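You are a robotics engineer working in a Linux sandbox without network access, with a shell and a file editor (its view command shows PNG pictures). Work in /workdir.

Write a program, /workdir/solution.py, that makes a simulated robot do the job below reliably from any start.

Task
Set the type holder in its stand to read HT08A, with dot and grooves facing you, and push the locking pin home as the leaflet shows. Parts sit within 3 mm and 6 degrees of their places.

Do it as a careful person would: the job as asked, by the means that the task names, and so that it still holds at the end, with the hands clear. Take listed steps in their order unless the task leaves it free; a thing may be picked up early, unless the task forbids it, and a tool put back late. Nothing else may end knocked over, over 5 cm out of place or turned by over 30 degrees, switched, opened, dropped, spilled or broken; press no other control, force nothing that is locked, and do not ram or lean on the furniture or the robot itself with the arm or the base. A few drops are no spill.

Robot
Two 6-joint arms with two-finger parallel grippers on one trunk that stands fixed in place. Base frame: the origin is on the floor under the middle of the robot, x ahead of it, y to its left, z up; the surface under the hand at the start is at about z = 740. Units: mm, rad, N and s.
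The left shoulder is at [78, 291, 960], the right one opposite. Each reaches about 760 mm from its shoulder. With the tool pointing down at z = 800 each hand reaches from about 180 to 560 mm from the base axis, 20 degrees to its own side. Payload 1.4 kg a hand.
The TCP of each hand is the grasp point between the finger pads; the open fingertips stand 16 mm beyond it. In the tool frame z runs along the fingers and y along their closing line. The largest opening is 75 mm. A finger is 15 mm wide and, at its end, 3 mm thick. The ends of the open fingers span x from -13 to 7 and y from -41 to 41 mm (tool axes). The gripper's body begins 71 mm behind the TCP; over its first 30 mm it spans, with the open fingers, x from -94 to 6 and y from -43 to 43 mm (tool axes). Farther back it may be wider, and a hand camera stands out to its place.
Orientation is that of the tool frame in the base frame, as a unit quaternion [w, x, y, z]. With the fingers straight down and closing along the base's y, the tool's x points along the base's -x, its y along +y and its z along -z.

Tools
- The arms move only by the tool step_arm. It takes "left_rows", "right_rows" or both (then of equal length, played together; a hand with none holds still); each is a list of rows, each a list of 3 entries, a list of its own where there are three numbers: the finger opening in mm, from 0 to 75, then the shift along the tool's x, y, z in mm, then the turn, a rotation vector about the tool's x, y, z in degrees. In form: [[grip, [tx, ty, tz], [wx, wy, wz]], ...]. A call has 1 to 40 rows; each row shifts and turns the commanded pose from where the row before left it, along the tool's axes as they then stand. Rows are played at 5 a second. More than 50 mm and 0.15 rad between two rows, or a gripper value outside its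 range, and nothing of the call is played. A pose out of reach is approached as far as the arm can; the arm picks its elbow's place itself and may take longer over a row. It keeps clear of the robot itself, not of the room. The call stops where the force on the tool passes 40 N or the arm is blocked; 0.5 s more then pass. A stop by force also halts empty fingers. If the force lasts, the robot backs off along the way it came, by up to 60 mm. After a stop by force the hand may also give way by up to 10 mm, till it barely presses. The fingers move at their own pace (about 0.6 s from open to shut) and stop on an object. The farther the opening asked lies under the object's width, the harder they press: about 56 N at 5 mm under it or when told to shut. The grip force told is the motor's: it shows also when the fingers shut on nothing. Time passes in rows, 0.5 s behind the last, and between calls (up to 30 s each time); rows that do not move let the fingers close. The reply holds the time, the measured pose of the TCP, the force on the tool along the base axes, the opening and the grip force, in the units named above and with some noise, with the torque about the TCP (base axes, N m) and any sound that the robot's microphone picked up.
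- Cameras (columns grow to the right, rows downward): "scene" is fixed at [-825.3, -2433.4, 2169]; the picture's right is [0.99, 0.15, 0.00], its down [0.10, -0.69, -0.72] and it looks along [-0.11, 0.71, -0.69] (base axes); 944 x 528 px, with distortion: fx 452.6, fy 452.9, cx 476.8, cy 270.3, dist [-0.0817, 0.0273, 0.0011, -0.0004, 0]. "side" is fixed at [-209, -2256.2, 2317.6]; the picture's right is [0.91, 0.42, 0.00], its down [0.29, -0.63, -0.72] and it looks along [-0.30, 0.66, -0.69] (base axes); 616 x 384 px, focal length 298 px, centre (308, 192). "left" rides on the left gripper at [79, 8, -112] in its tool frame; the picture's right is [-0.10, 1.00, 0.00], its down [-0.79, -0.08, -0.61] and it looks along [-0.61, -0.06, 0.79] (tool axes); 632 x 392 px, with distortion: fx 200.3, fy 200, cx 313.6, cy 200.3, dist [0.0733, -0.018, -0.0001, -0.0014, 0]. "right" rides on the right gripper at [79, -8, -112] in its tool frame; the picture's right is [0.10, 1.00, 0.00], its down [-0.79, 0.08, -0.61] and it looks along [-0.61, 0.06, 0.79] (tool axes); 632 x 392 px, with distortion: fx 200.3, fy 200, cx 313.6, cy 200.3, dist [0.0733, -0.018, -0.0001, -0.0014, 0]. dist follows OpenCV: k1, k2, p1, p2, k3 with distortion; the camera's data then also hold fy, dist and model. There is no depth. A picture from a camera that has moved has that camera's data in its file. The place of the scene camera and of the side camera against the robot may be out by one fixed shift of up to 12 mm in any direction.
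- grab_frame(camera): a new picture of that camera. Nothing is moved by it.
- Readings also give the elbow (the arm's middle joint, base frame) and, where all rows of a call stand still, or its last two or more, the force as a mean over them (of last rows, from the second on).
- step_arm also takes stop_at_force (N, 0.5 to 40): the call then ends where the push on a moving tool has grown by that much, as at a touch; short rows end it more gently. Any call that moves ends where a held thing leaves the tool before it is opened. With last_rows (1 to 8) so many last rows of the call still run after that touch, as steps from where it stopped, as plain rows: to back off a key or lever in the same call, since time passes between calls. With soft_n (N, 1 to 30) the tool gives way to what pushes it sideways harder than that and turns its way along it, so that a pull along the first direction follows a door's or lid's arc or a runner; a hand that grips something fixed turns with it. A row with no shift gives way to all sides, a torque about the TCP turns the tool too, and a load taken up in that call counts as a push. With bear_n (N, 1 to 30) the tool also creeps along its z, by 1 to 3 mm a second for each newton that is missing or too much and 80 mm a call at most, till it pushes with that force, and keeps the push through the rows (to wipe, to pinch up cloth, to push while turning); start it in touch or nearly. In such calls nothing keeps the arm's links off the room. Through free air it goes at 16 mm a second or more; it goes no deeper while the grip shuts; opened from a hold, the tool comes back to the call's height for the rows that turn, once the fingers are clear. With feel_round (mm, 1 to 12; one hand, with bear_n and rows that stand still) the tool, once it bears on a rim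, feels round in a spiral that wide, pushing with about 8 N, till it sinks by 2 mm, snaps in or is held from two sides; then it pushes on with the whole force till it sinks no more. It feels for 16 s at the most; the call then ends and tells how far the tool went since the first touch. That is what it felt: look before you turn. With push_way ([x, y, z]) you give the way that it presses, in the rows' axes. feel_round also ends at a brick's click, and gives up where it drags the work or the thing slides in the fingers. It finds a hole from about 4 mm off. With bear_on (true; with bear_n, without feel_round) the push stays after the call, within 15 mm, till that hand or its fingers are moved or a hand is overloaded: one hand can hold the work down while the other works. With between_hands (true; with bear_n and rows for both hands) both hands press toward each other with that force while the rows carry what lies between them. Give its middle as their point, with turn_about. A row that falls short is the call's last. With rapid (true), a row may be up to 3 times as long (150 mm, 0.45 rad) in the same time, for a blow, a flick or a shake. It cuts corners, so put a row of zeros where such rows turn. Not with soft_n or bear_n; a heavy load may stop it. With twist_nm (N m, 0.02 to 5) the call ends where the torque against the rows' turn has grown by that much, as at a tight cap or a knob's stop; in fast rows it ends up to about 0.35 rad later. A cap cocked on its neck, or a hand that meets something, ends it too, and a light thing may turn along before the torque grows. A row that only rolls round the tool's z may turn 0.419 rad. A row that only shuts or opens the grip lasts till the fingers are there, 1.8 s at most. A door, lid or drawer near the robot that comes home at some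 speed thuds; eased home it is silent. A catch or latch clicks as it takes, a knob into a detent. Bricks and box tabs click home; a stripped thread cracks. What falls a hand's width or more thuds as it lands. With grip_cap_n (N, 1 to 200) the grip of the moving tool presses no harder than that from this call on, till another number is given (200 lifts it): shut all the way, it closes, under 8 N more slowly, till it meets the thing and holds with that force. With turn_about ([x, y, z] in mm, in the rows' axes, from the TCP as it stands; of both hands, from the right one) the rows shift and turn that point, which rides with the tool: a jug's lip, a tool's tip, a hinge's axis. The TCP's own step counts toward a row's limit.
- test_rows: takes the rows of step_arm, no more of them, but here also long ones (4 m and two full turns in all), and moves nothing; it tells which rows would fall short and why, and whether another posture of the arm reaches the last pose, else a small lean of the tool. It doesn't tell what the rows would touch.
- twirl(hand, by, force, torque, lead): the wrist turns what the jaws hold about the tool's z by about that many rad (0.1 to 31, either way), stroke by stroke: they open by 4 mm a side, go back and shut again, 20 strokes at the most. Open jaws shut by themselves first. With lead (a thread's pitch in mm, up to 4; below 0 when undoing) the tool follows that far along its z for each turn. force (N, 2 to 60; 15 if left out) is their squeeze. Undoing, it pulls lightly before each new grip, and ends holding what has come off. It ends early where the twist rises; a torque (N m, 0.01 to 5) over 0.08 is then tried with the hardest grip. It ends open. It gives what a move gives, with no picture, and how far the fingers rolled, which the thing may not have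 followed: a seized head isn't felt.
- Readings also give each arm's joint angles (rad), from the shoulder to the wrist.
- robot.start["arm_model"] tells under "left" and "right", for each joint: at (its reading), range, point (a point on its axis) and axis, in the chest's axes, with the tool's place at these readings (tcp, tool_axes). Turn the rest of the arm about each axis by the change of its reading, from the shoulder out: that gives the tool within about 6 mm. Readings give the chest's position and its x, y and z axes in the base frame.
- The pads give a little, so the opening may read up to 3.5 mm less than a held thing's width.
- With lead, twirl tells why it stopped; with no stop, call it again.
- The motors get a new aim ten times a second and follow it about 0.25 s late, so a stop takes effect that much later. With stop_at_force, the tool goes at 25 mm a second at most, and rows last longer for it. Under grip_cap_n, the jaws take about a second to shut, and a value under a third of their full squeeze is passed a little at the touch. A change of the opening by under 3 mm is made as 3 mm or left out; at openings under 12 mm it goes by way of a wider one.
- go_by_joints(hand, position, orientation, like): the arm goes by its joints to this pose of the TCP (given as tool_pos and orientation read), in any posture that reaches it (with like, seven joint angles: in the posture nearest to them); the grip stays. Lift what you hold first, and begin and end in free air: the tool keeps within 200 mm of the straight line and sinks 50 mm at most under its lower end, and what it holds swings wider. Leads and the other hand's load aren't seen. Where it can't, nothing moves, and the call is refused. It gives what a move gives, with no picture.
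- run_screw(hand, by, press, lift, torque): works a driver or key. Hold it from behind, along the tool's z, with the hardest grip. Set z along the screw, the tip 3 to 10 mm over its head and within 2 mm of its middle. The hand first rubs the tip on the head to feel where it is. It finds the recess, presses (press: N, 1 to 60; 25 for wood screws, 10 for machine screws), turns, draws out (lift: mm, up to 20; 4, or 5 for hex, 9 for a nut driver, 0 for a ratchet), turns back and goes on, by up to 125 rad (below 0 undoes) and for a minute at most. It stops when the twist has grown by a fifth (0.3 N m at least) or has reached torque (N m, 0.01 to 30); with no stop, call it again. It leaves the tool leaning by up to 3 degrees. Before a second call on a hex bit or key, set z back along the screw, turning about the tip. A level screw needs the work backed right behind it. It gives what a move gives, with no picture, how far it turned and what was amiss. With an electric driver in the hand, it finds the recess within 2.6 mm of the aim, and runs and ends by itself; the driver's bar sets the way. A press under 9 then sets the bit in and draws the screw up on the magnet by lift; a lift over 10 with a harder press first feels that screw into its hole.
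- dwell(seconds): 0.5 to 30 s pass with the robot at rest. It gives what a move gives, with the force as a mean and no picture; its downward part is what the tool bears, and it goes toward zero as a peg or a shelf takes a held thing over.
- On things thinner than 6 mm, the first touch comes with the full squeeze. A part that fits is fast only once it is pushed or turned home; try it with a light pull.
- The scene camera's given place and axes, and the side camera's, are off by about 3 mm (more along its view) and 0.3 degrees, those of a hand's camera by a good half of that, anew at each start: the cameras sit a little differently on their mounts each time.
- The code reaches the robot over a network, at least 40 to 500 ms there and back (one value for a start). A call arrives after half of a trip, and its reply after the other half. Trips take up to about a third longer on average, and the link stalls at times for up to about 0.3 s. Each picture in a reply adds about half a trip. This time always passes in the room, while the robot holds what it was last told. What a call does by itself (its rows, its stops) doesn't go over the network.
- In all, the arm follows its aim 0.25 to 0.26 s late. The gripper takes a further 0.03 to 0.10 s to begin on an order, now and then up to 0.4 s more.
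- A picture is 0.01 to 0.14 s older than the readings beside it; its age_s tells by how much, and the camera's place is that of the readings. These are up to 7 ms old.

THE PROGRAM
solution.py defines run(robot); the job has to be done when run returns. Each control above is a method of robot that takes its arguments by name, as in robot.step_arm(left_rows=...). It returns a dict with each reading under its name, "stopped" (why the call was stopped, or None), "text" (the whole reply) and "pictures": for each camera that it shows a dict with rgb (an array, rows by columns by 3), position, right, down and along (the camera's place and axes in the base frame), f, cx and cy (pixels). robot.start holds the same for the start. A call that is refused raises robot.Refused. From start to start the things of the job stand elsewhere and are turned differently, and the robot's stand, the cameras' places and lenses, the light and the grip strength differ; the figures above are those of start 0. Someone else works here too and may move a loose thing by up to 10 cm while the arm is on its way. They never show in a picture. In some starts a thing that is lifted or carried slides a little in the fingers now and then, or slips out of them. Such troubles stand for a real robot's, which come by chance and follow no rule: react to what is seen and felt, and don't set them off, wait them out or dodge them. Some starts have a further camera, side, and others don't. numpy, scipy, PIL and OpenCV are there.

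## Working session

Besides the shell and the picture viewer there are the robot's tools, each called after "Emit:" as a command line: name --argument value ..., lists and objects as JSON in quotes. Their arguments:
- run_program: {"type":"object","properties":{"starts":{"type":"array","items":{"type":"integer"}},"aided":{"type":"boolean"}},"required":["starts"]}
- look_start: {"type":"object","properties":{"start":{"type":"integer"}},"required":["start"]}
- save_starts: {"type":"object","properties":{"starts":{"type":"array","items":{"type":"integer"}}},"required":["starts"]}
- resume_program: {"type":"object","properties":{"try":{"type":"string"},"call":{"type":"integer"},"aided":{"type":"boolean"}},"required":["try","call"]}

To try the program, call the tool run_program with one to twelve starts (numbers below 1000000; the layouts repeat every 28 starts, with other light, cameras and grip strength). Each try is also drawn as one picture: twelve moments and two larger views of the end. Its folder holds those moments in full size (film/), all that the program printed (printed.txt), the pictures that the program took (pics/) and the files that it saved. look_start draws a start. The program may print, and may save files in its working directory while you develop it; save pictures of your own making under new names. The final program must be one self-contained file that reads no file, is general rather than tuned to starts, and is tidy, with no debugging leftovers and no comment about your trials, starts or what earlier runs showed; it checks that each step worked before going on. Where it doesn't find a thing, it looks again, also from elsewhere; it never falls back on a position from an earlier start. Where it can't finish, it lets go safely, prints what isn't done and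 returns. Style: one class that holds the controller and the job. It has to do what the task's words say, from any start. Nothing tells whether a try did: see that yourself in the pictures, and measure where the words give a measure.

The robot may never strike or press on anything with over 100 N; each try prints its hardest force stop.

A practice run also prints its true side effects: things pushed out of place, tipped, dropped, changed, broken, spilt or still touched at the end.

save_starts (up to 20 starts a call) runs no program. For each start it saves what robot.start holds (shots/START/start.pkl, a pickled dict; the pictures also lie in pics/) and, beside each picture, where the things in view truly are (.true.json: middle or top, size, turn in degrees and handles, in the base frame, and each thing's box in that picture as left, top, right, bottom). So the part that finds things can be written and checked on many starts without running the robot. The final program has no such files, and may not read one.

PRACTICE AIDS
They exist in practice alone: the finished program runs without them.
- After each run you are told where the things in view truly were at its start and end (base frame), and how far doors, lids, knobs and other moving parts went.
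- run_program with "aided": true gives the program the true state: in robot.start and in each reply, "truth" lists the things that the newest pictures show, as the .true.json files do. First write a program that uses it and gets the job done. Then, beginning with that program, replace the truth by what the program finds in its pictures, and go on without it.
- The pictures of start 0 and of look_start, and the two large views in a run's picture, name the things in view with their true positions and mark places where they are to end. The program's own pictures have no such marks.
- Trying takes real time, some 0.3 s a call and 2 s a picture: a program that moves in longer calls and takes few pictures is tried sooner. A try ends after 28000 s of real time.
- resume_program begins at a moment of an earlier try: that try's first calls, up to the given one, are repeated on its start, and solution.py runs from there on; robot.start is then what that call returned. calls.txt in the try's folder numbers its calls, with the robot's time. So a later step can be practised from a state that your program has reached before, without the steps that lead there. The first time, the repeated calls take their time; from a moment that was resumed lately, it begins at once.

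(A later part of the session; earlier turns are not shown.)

View /workdir/runs/003_start2/pics/000_left.png

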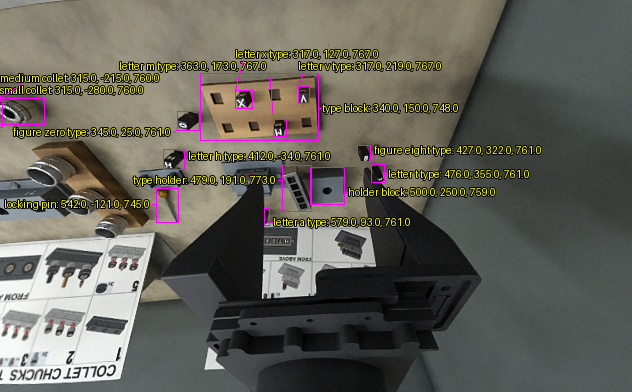

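```bash
cd /workdir; python3 -c "
import cv2,numpy as np
ims=[]
for s in range(0,12):
    a=cv2.imread(f'shots/{s}/pics/000_left.png'); a=cv2.rotate(a,cv2.ROTATE_180); cv2.putText(a,str(s),(5,25),0,0.8,(0,255,255),2); ims.append(a)
cv2.imwrite('pics/m1.png',np.vstack([np.hstack(ims[i*3:i*3+3]) for i in range(4)]))
"
```

```text
(no output)
```

View /workdir/pics/m1.png

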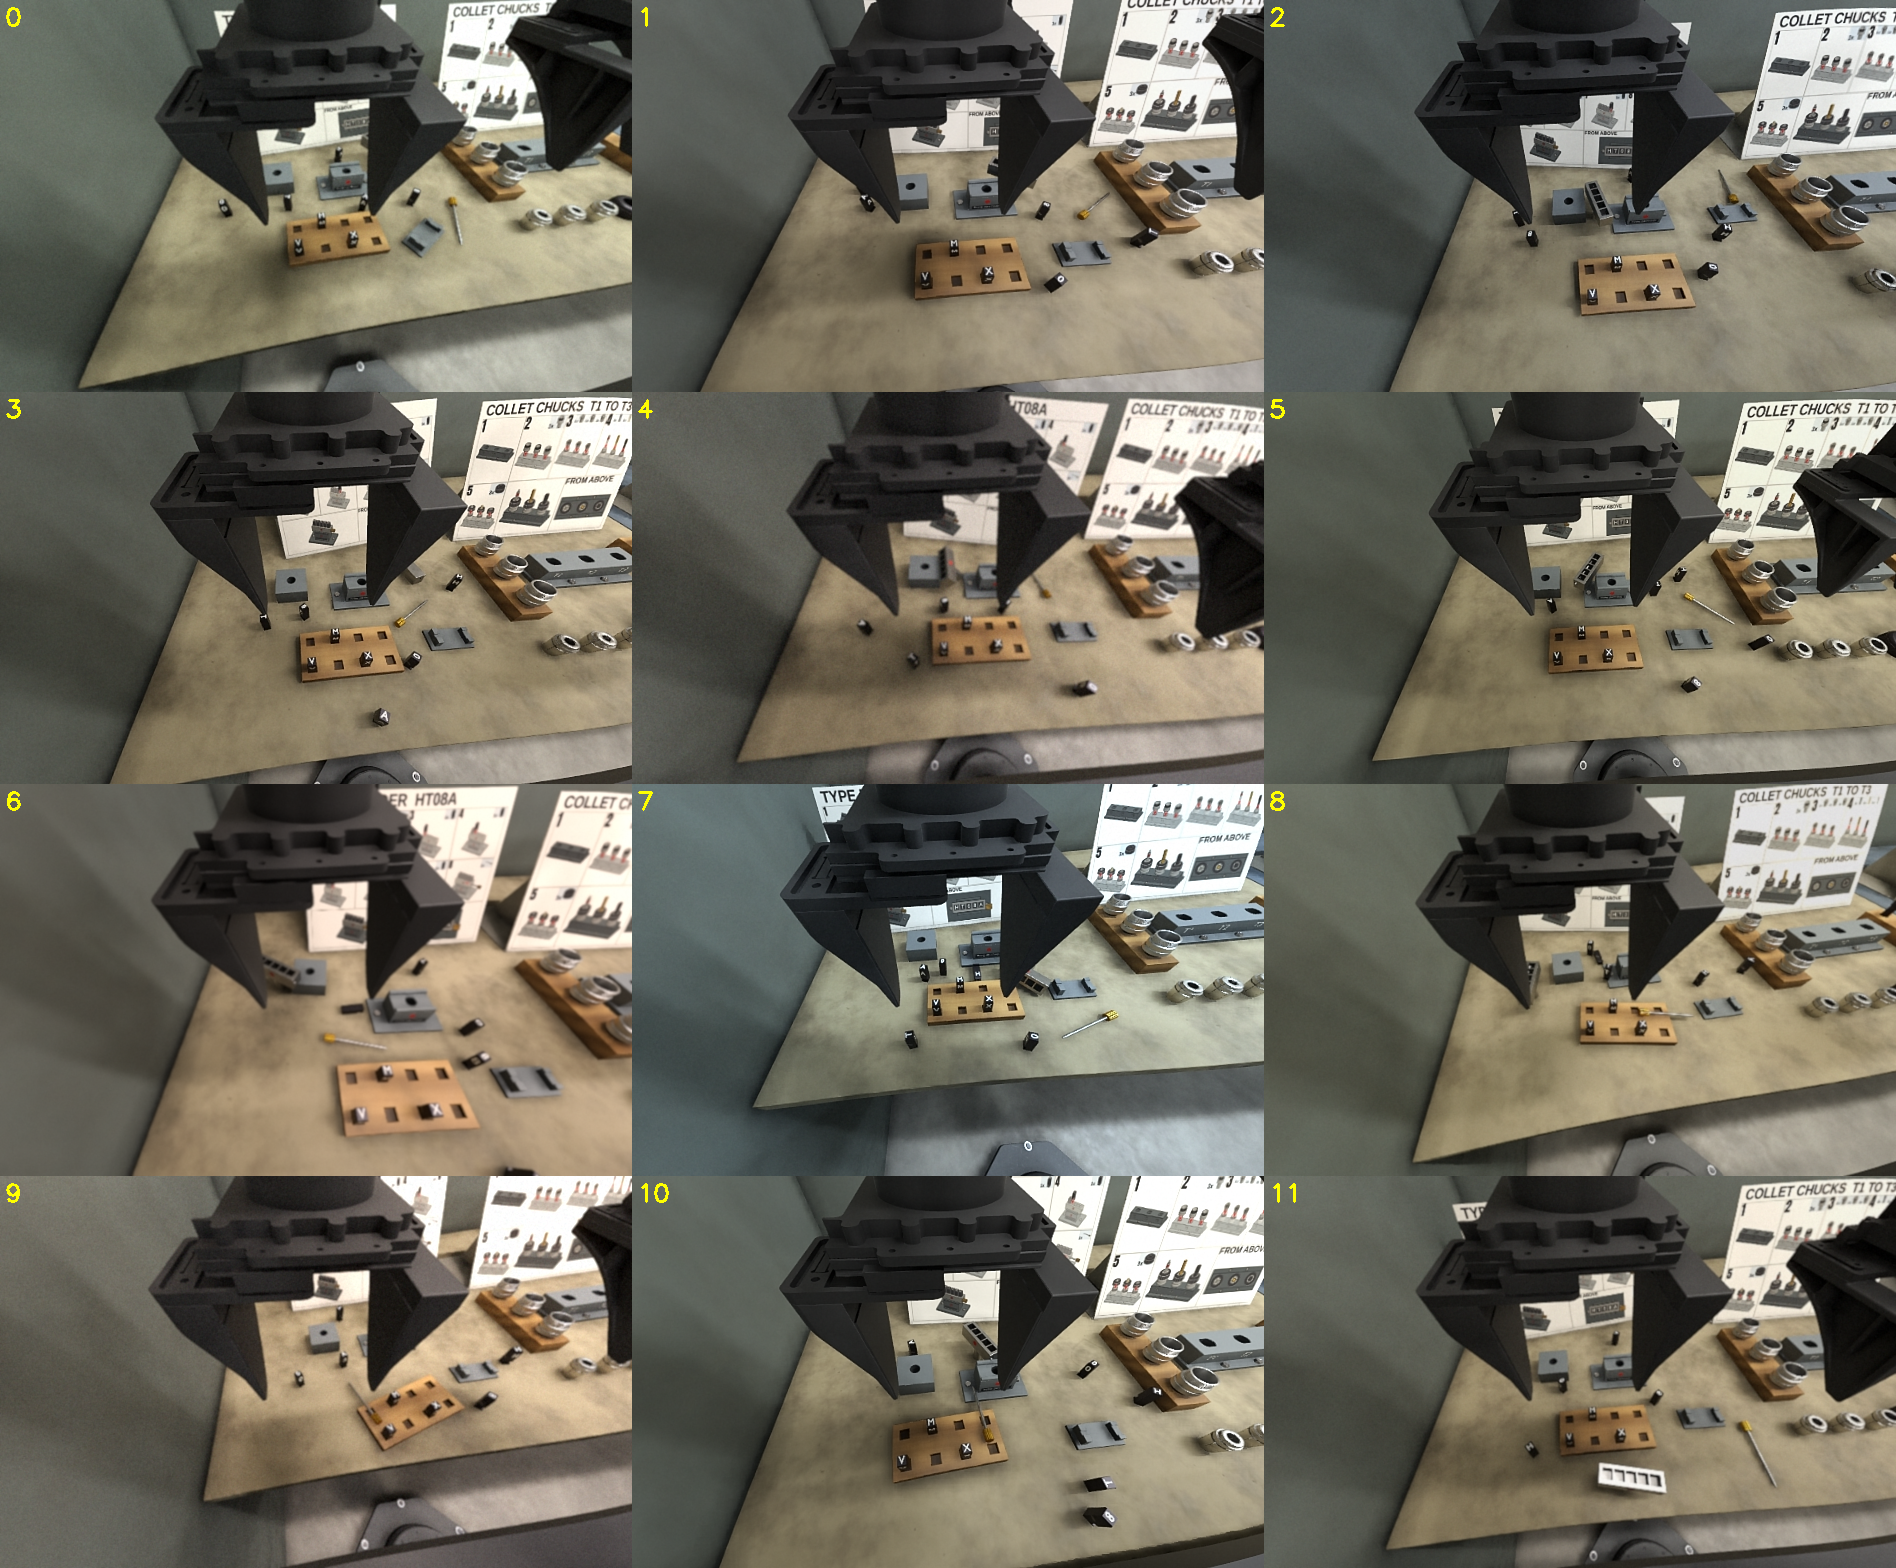

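```bash
cd /workdir; cat > solution.py <<'E'
import numpy as np, pickle, os, sys, time
from scipy.spatial.transform import Rotation as Ro
def q2R(q): return Ro.from_quat([q[1],q[2],q[3],q[0]]).as_matrix()
DOWN=np.array([[-1.,0,0],[0,1,0],[0,0,-1]])
def Rz(d): return Ro.from_euler('z',d,degrees=True).as_matrix()
def Ry(d): return Ro.from_euler('y',d,degrees=True).as_matrix()
def Rx(d): return Ro.from_euler('x',d,degrees=True).as_matrix()
class A:
    def __init__(s,r):
        s.r=r; s.last=r.start
        s.cmd={h:(np.array(r.start[h+'_tool_pos']),q2R(r.start[h+'_orientation'])) for h in('left','right')}
    def move(s,h,p,R,g=75):
        p0,R0=s.cmd[h]; p=np.array(p,float)
        rv=Ro.from_matrix(R0.T@R).as_rotvec()
        n=int(max(1,np.ceil(np.linalg.norm(p-p0)/30),np.ceil(np.linalg.norm(rv)/0.12)))
        rows=[];Rc=R0
        for i in range(n):
            rows.append([g,list(Rc.T@(p-p0)/n),list(np.degrees(rv)/n)])
            Rc=Rc@Ro.from_rotvec(rv/n).as_matrix()
        t=time.time()
        o=s.r.step_arm(**{h+'_rows':rows}); s.last=o; s.cmd[h]=(p,R)
        print('cmd',p.round(1),'got',o[h+'_tool_pos'],'rot err',np.degrees(Ro.from_matrix(q2R(o[h+'_orientation'])@R.T).as_rotvec()).round(2),o['stopped'],list(o['pictures']),o['clock'],o[h+'_ft_force'],round(time.time()-t,2))
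        return o
def run(robot):
    print(os.getcwd(),os.listdir('.'),sys.version,[a for a in dir(robot) if a[0]!='_'])
    a=A(robot)
    o=a.move('left',[420,130,1000],Ry(-30)@DOWN)
    print(o['text']); print(o.keys()); print(o.get('truth'))
    o=robot.grab_frame(camera='left'); print(o['text'],o.keys())
    for p,R in [([560,130,1000],Ry(-45)@DOWN),([620,130,980],Ry(-50)@DOWN),([620,50,980],Ry(-50)@DOWN),([620,200,980],Ry(-50)@DOWN),([540,100,860],DOWN),([500,100,850],DOWN),([520,190,850],DOWN),([440,130,850],Ry(-25)@DOWN),([420,190,840],Ry(-35)@DOWN)]:
        a.move('left',p,R)
        robot.grab_frame(camera='left')
E
```

```text
(no output)
```

Emit:
run_program --starts '[2]' --aided true

```text
start 2: the program ran to its end; ended at 15 s after 20 calls; force stops 0; side effects: none; picture: runs/004_start2/film.png
truly, at the start (base frame, mm): type holder middle [479.0, 191.0, 773.0], turned 12.0 degrees; figure eight type middle [427.0, 322.0, 761.0], turned 86.0 degrees; letter a type middle [579.0, 93.0, 761.0], turned -157.0 degrees; letter h type middle [412.0, -34.0, 761.0], turned -109.0 degrees; figure zero type middle [345.0, 25.0, 761.0], turned -19.0 degrees; letter t type middle [476.0, 355.0, 761.0], turned -162.0 degrees; locking pin middle [542.0, -121.0, 745.0], turned 169.0 degrees; knurled nut middle [320.0, -425.0, 752.0], turned -90.0 degrees; large collet middle [315.0, -345.0, 760.0], turned -90.0 degrees; letter v type middle [317.0, 219.0, 767.0], turned -90.0 degrees; letter m type middle [363.0, 173.0, 767.0], turned -90.0 degrees; letter x type middle [317.0, 127.0, 767.0], turned -90.0 degrees; small collet middle [315.0, -280.0, 760.0], turned -90.0 degrees; type block middle [340.0, 150.0, 748.0], turned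 -90.0 degrees; holder block middle [500.0, 250.0, 759.0], turned -90.0 degrees; medium collet middle [315.0, -215.0, 760.0], turned -90.0 degrees
truly, at the end (base frame, mm): type holder middle [479.0, 191.0, 773.0], turned 12.0 degrees; figure eight type middle [427.0, 322.0, 761.0], turned 86.0 degrees; letter a type middle [579.0, 93.0, 761.0], turned -157.0 degrees; letter h type middle [412.0, -34.0, 761.0], turned -109.0 degrees; figure zero type middle [345.0, 25.0, 761.0], turned -19.0 degrees; letter t type middle [476.0, 355.0, 761.0], turned -162.0 degrees; locking pin middle [542.0, -121.0, 745.0], turned 169.0 degrees; holder block middle [500.0, 250.0, 759.0], turned -90.0 degrees; letter m type middle [363.0, 173.0, 767.0], turned -90.0 degrees; letter v type middle [317.0, 219.0, 767.0], turned -90.0 degrees; type block middle [340.0, 150.0, 748.0], turned -90.0 degrees; letter x type middle [317.0, 127.0, 767.0], turned -90.0 degrees; knurled nut middle [320.0, -425.0, 752.0], turned -90.0 degrees; large collet middle [315.0, -345.0, 760.0], turned -90.0 degrees; small collet middle [315.0, -280.0, 760.0], turned -90.0 degrees; leaflet middle [730.0, 195.0, 873.0], turned -98.0 degrees
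{'name': 'locking pin', 'centre': [542.0, -121.0, 745.0], 'size': [108.0, 14.0, 14.0], 'yaw': 169.0, 'tilt': 15, 'foot_top_z': [733.0, 756.0]}, {'name': 'knurled nut', 'centre': [320.0, -425.0, 752.0], 'size': [50.0, 50.0, 24.0], 'yaw': -90.0, 'tilt': 0, 'foot_top_z': [740.0, 764.0]}, {'name': 'large collet', 'centre': [315.0, -345.0, 760.0], 'size': [32.0, 32.0, 40.0], 'yaw': -90.0, 'tilt': 0, 'foot_top_z': [740.0, 780.0]}, {'name': 'letter m type', 'centre': [363.0, 173.0, 767.0], 'size': [14.0, 14.0, 43.0], 'yaw': -90.0, 'tilt': 0, 'foot_top_z': [746.0, 789.0]}, {'name': 'letter x type', 'centre': [317.0, 127.0, 767.0], 'size': [14.0, 14.0, 43.0], 'yaw': -90.0, 'tilt': 0, 'foot_top_z': [746.0, 789.0]}, {'name': 'type block', 'centre': [340.0, 150.0, 748.0], 'size': [176.0, 84.0, 16.0], 'yaw': -90.0, 'tilt': 0, 'foot_top_z': [740.0, 756.0]}, {'name': 'small collet', 'centre': [315.0, -280.0, 760.0], 'size': [32.0, 32.0, 40.0], 'yaw': -90.0, 'tilt': 0, 'foot_top_z': [740.0, 780.0]}, {'name': 'letter v type', 'centre': [317.0, 219.0, 767.0], 'size': [14.0, 14.0, 43.0], 'yaw': -90.0, 'tilt': 0, 'foot_top_z': [746.0, 789.0]}, {'name': 'holder block', 'centre': [500.0, 250.0, 759.0], 'size': [68.0, 68.0, 38.0], 'yaw': -90.0, 'tilt': 0, 'foot_top_z': [740.0, 778.0]}, {'name': 'medium collet', 'centre': [315.0, -215.0, 760.0], 'size': [32.0, 32.0, 40.0], 'yaw': -90.0, 'tilt': 0, 'foot_top_z': [740.0, 780.0]}]
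taken dict_keys(['stopped', 'text', 'taken', 'truth', 'pictures'])
cmd [ 560.  130. 1000.] got [556.5, 128.4, 998.5] rot err [-0.47  0.95 -0.07] None [] 3.4 [-0.1, 0.1, 1.1] 0.34
cmd [620. 130. 980.] got [614.9, 128.5, 979.1] rot err [-0.15  1.07  0.06] None [] 4.6 [-6.7, 2.3, -2.5] 0.24
cmd [620.  50. 980.] got [621.7, 46.8, 984.6] rot err [-0.6  -0.82 -1.16] None [] 5.9 [-5.6, 3.8, -1.6] 0.23
cmd [620. 200. 980.] got [618.1, 204.3, 974.8] rot err [0.71 1.23 1.47] None [] 7.6 [5.5, -1.3, 1.5] 0.29
cmd [540. 100. 860.] got [569.9, 137.6, 904.0] rot err [  0.46 -18.89  -0.46] None [] 9.6 [1.4, -0.7, -0.6] 0.37
cmd [500. 100. 850.] got [527.5, 140.0, 877.0] rot err [  1.15 -16.1   -0.57] None [] 10.6 [6.0, -1.5, -1.2] 0.2
cmd [520. 190. 850.] got [550.6, 228.1, 883.7] rot err [  0.92 -17.6    0.81] None [] 12.1 [0.7, -0.2, -1.7] 0.29
cmd [440. 130. 850.] got [463.6, 166.4, 854.9] rot err [  0.68 -14.26  -1.5 ] None [] 13.6 [2.2, -1.1, -0.8] 0.27
cmd [420. 190. 840.] got [451.2, 230.3, 839.4] rot err [  0.74 -15.41   1.08] None [] 14.9 [3.5, -0.7, -0.8] 0.23
```

```bash
cd /workdir/runs/004_start2; ls . pics film; head -c 2500 printed.txt; cat calls.txt | cut -c1-200
```

```text
.:
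calls.txt
film
film.png
pics
printed.txt
solution.py

film:
00_0s.png
01_0s.png
02_6s.png
03_6s.png
04_6s.png
05_6s.png
06_12s.png
07_12s.png
08_12s.png
09_12s.png
10_15s.png
11_15s.png

pics:
000_left.json
000_left.png
000_right.json
000_right.png
000_scene.json
000_scene.png
000_side.json
000_side.png
002_left.json
002_left.png
004_left.json
004_left.png
006_left.json
006_left.png
009_left.json
009_left.png
011_left.json
011_left.png
013_left.json
013_left.png
015_left.json
015_left.png
018_left.json
018_left.png
020_left.json
020_left.png
022_left.json
022_left.png
/workdir/runs/004_start2 ['.link', 'solution.py', 'printed.txt', 'pics'] 3.13.15 (main, Aug  5 2026, 12:25:43) [GCC 15.3.0] ['Refused', 'start']
cmd [ 420.  130. 1000.] got [411.7, 130.8, 999.5] rot err [ 0.02  1.76 -0.94] None [] 1.6 [0.5, 0.3, 1.4] 0.35
clock: 1.6
left_tool_pos: [411.7, 130.8, 999.5]
left_orientation: [0.244, 0.008, 0.97, -0.002]
left_ft_force: [0.5, 0.3, 1.4]
left_torque: [0.03, 0.07, -0.04]
left_width: 75.0
left_grasp_force: 0.0
left_joint angles: [0.496, 0.194, 0.0, 1.559, 0.944, 1.791, 0.429]
left_elbow: [122.1, 266.1, 1219.1]
right_tool_pos: [277.2, -434.5, 976.8]
right_orientation: [-0.003, 0.003, 1.0, -0.003]
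right_ft_force: [-0.1, -0.1, 0.0]
right_torque: [0.01, -0.01, -0.02]
right_width: 75.0
right_grasp_force: 0.0
right_joint angles: [-0.473, 0.087, 0.0, 1.749, 1.311, 1.578, -0.464]
right_elbow: [97.8, -318.9, 1222.9]
left joints allow a turn about the tool's z of: [2.618, -1.571]
chest position: [0.1, -0.2, 960.1]
chest axes: [[1.0, 0.0, 0.0], [0.0, 1.0, 0.0], [0.0, 0.0, 1.0]]
head pan, tilt: [0.105, 1.035]
dict_keys(['stopped', 'text', 'clock', 'left_tool_pos', 'left_orientation', 'left_ft_force', 'left_torque', 'left_width', 'left_grasp_force', 'left_joint angles', 'left_elbow', 'right_tool_pos', 'right_orientation', 'right_ft_force', 'right_torque', 'right_width', 'right_grasp_force', 'right_joint angles', 'right_elbow', "left joints allow a turn about the tool's z of", 'chest position', 'chest axes', 'head pan, tilt', 'truth', 'pictures'])
[{'name': 'type holder', 'centre': [479.0, 191.0, 773.0], 'size': [94.0, 27.0, 67.0], 'yaw': 12.0, 'tilt': 0, 'foot_top_z': [740.0, 807.0]}, {'name': 'figure eight type', 'centre': [427.0, 322.0, 761.0], 'size': [14.0, 14.0, 43.0], 'yaw': 86.0, 'tilt': 0, 'foot_top_z': [740.0, 783.0]}, {'name': 'letter a type', 'centre': [579.0, 93.0, 761.0], 'size': [14.0, 14.0, 43.0], 'yaw': -157.0, 'tilt': 0, 'foot_top_z': [740.0, 783.0]}, {'name': 'letter h type', 'centre': [412.0, -34.0, 761.0], 'size': [14.0, 14.0, 43.0], 'yaw': -109.0, 'tilt': 0, 'foot_top_z': [740.0, 783.0]}, {'name': 'figure zero type', 'centre': [345.0, 25.0, 761.0], 'size': [14.0, 14.0, 43.0], 'yaw': -19.0, 'tilt': 0, 'foot_top_z': [740.0, 783.0]}, {'name': 'letter t type', 'centre': [476.0, 355.0, 761.0], 'size': [14.0, 14.0, 43.0], 'yaw': -162.0, 'tilt': 0, 'foot_top_z': [740.0, 783.0]}, {'name': 'locking pin', 'centre': [542.0, -121.0, 745.0], 'size': [108.0, 14.0, 14.0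], 'yaw': 169.0, 'tilt': 15, 'foot_top_z': [733.0, 756.1 1.6 s step_arm
2 1.6 s grab_frame
3 3.4 s step_arm
4 3.4 s grab_frame
5 4.6 s step_arm
6 4.7 s grab_frame
7 5.9 s step_arm
8 6.0 s grab_frame
9 7.6 s step_arm
10 7.7 s grab_frame
11 9.6 s step_arm
12 9.6 s grab_frame
13 10.6 s step_arm
14 10.7 s grab_frame
15 12.1 s step_arm
16 12.2 s grab_frame
17 13.6 s step_arm
18 13.7 s grab_frame
19 14.9 s step_arm
20 14.9 s grab_frame
```

View /workdir/runs/004_start2/film.png

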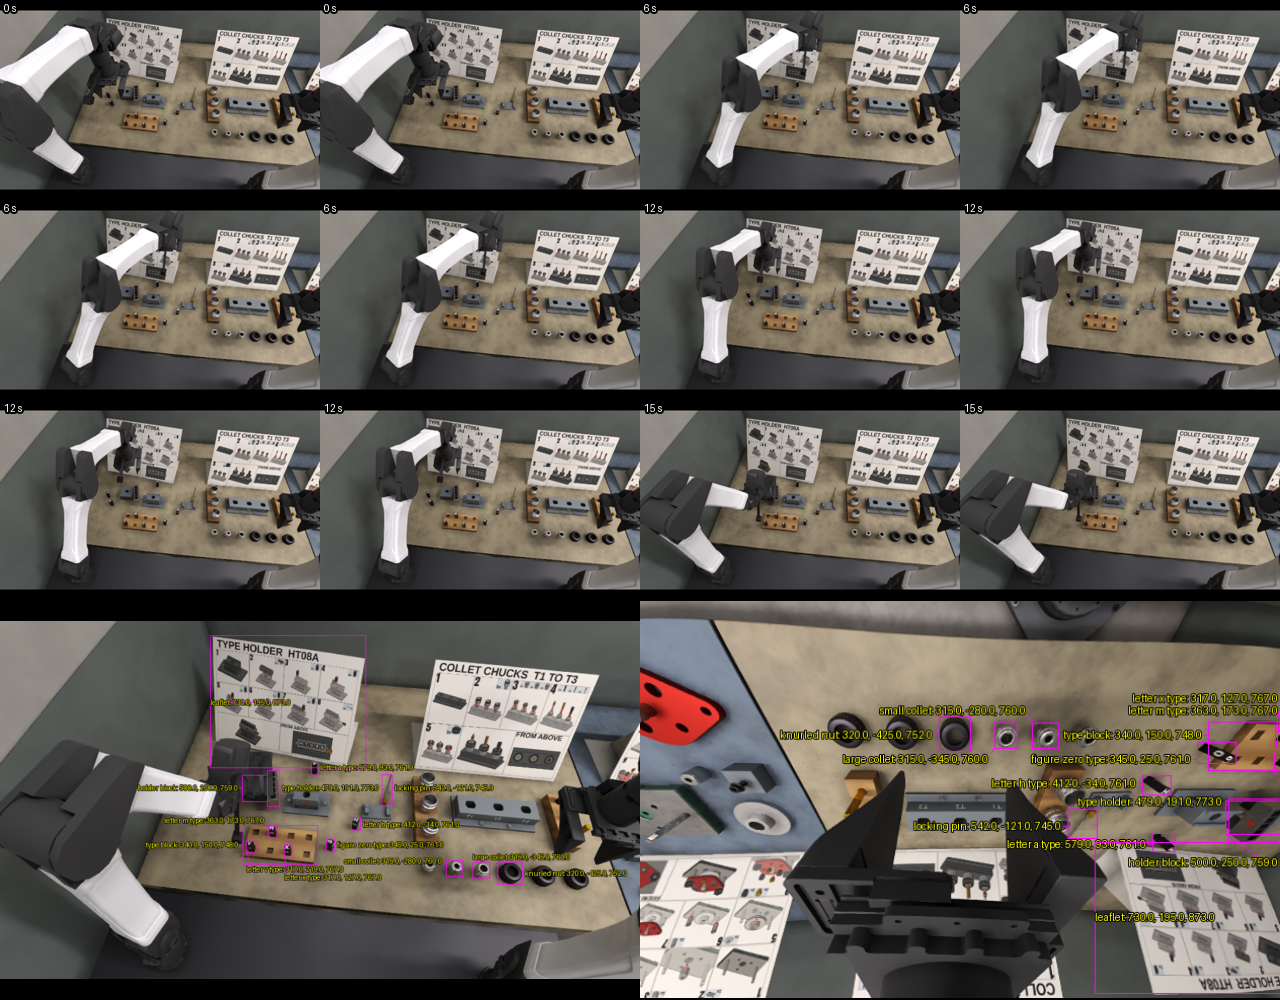

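```bash
cd /workdir; cat > mont.py <<'E'
import cv2,numpy as np,sys
def mont(files,out,cols=3,scale=1,rot=True,crop=None):
    ims=[]
    for f in files:
        a=cv2.imread(f) if isinstance(f,str) else f.copy()
        if rot: a=cv2.rotate(a,cv2.ROTATE_180)
        if crop: a=a[crop[1]:crop[3],crop[0]:crop[2]]
        a=cv2.resize(a,None,fx=scale,fy=scale,interpolation=cv2.INTER_CUBIC)
        if isinstance(f,str): cv2.putText(a,f.split('/')[-1][:-4],(5,20),0,0.6,(0,255,255),2)
        ims.append(a)
    while len(ims)%cols: ims.append(np.zeros_like(ims[0]))
    cv2.imwrite(out,np.vstack([np.hstack(ims[i:i+cols]) for i in range(0,len(ims),cols)]))
if __name__=='__main__':
    import argparse
    p=argparse.ArgumentParser();p.add_argument('f',nargs='+');p.add_argument('-o',default='pics/m.png');p.add_argument('-c',type=int,default=3);p.add_argument('-s',type=float,default=1);p.add_argument('-n',action='store_true');p.add_argument('--crop',type=int,nargs=4)
    a=p.parse_args(); mont(a.f,a.o,a.c,a.s,not a.n,a.crop)
E
python3 mont.py runs/004_start2/pics/0{04,06,09,11,13,15,18,20,22}_left.png
```

```text
(no output)
```

View /workdir/pics/m.png

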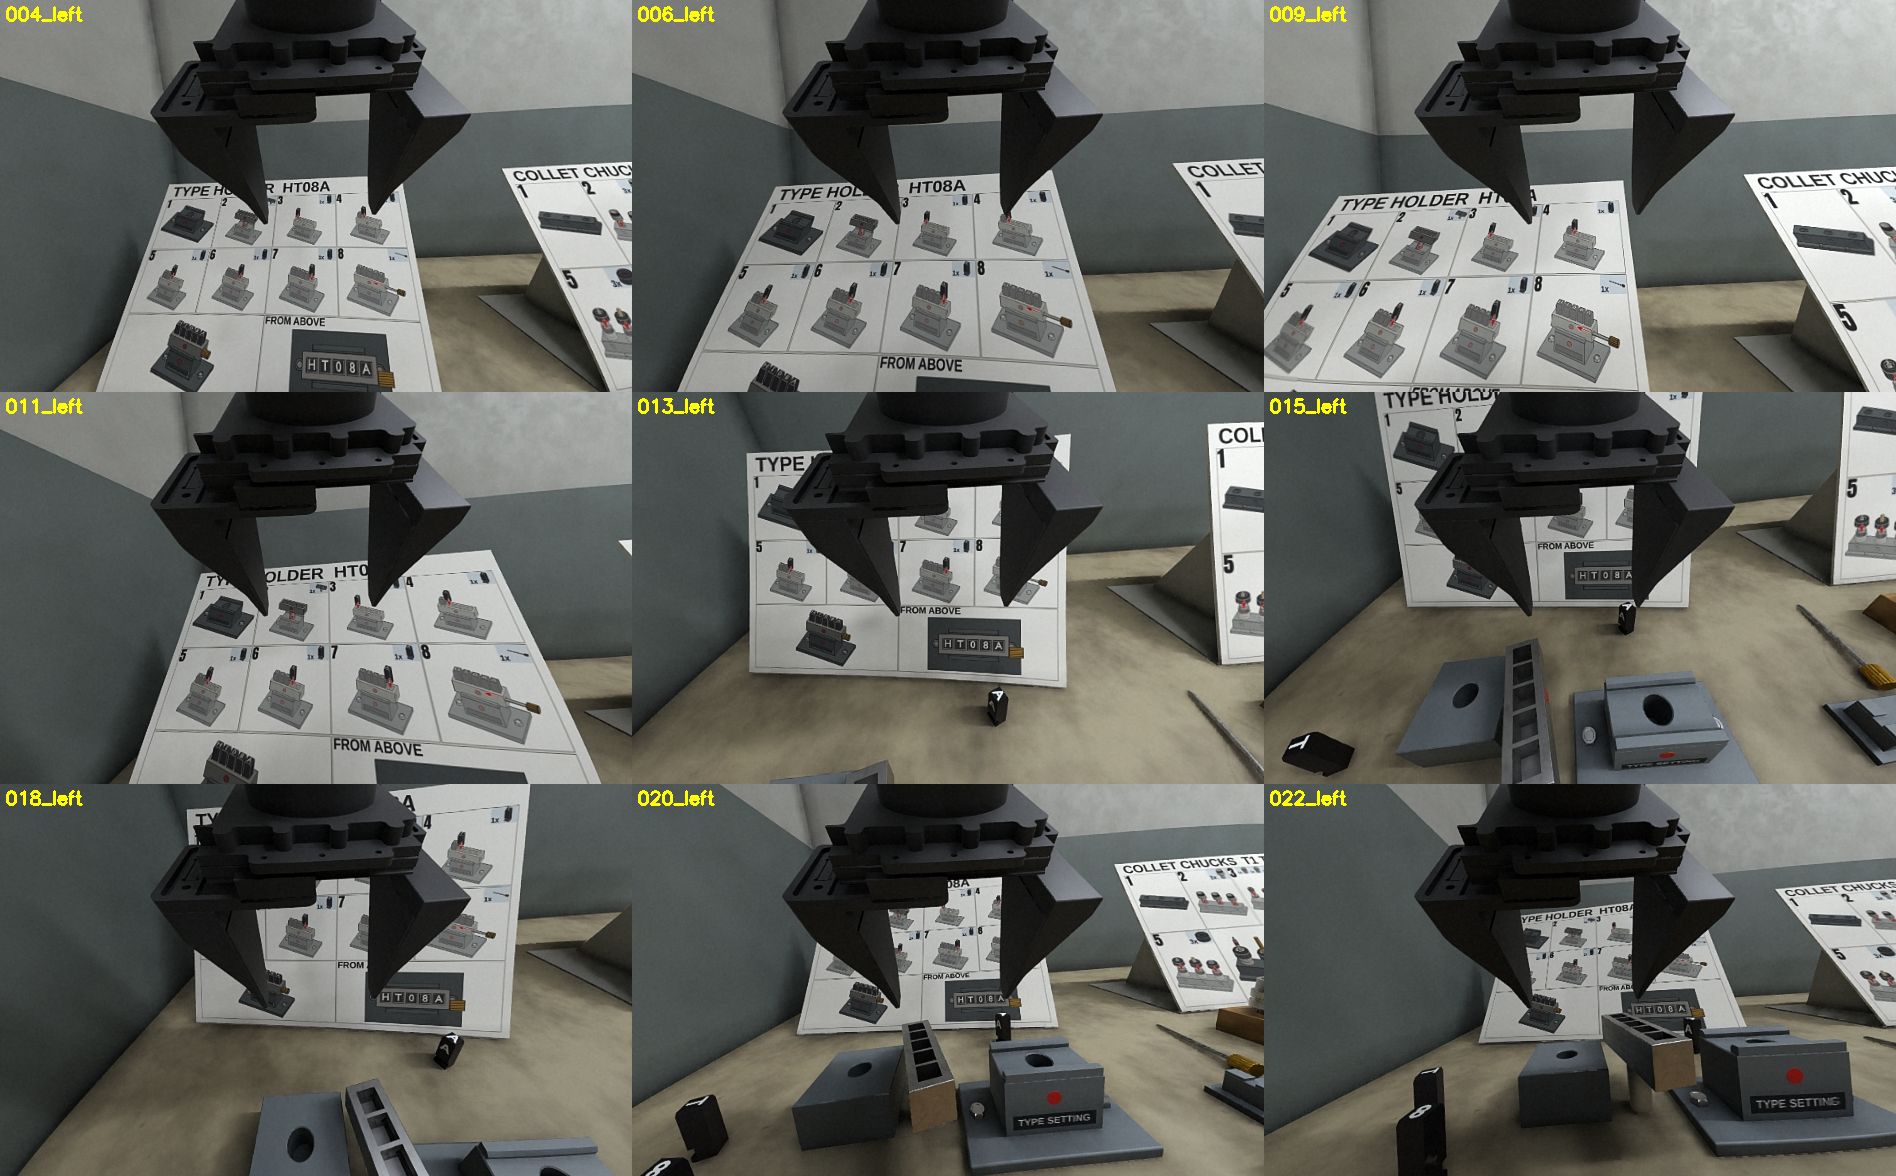

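```bash
cd /workdir; python3 -c "
import cv2,numpy as np
def L(n): return cv2.rotate(cv2.imread(f'runs/004_start2/pics/{n:03d}_left.png'),cv2.ROTATE_180)
a=cv2.resize(L(11)[160:392,130:600],None,fx=3.4,fy=3.4,interpolation=cv2.INTER_CUBIC)
b=cv2.resize(L(13)[200:300,130:440],(a.shape[1],516),interpolation=cv2.INTER_CUBIC)
cv2.imwrite('pics/m.png',np.vstack([a,b]))
a=cv2.resize(L(22)[200:392,100:632],None,fx=3,fy=3,interpolation=cv2.INTER_CUBIC)
b=cv2.resize(L(15)[200:392,100:632],None,fx=3,fy=3,interpolation=cv2.INTER_CUBIC)
cv2.imwrite('pics/m2.png',np.vstack([a,b]))
"
```

```text
(no output)
```

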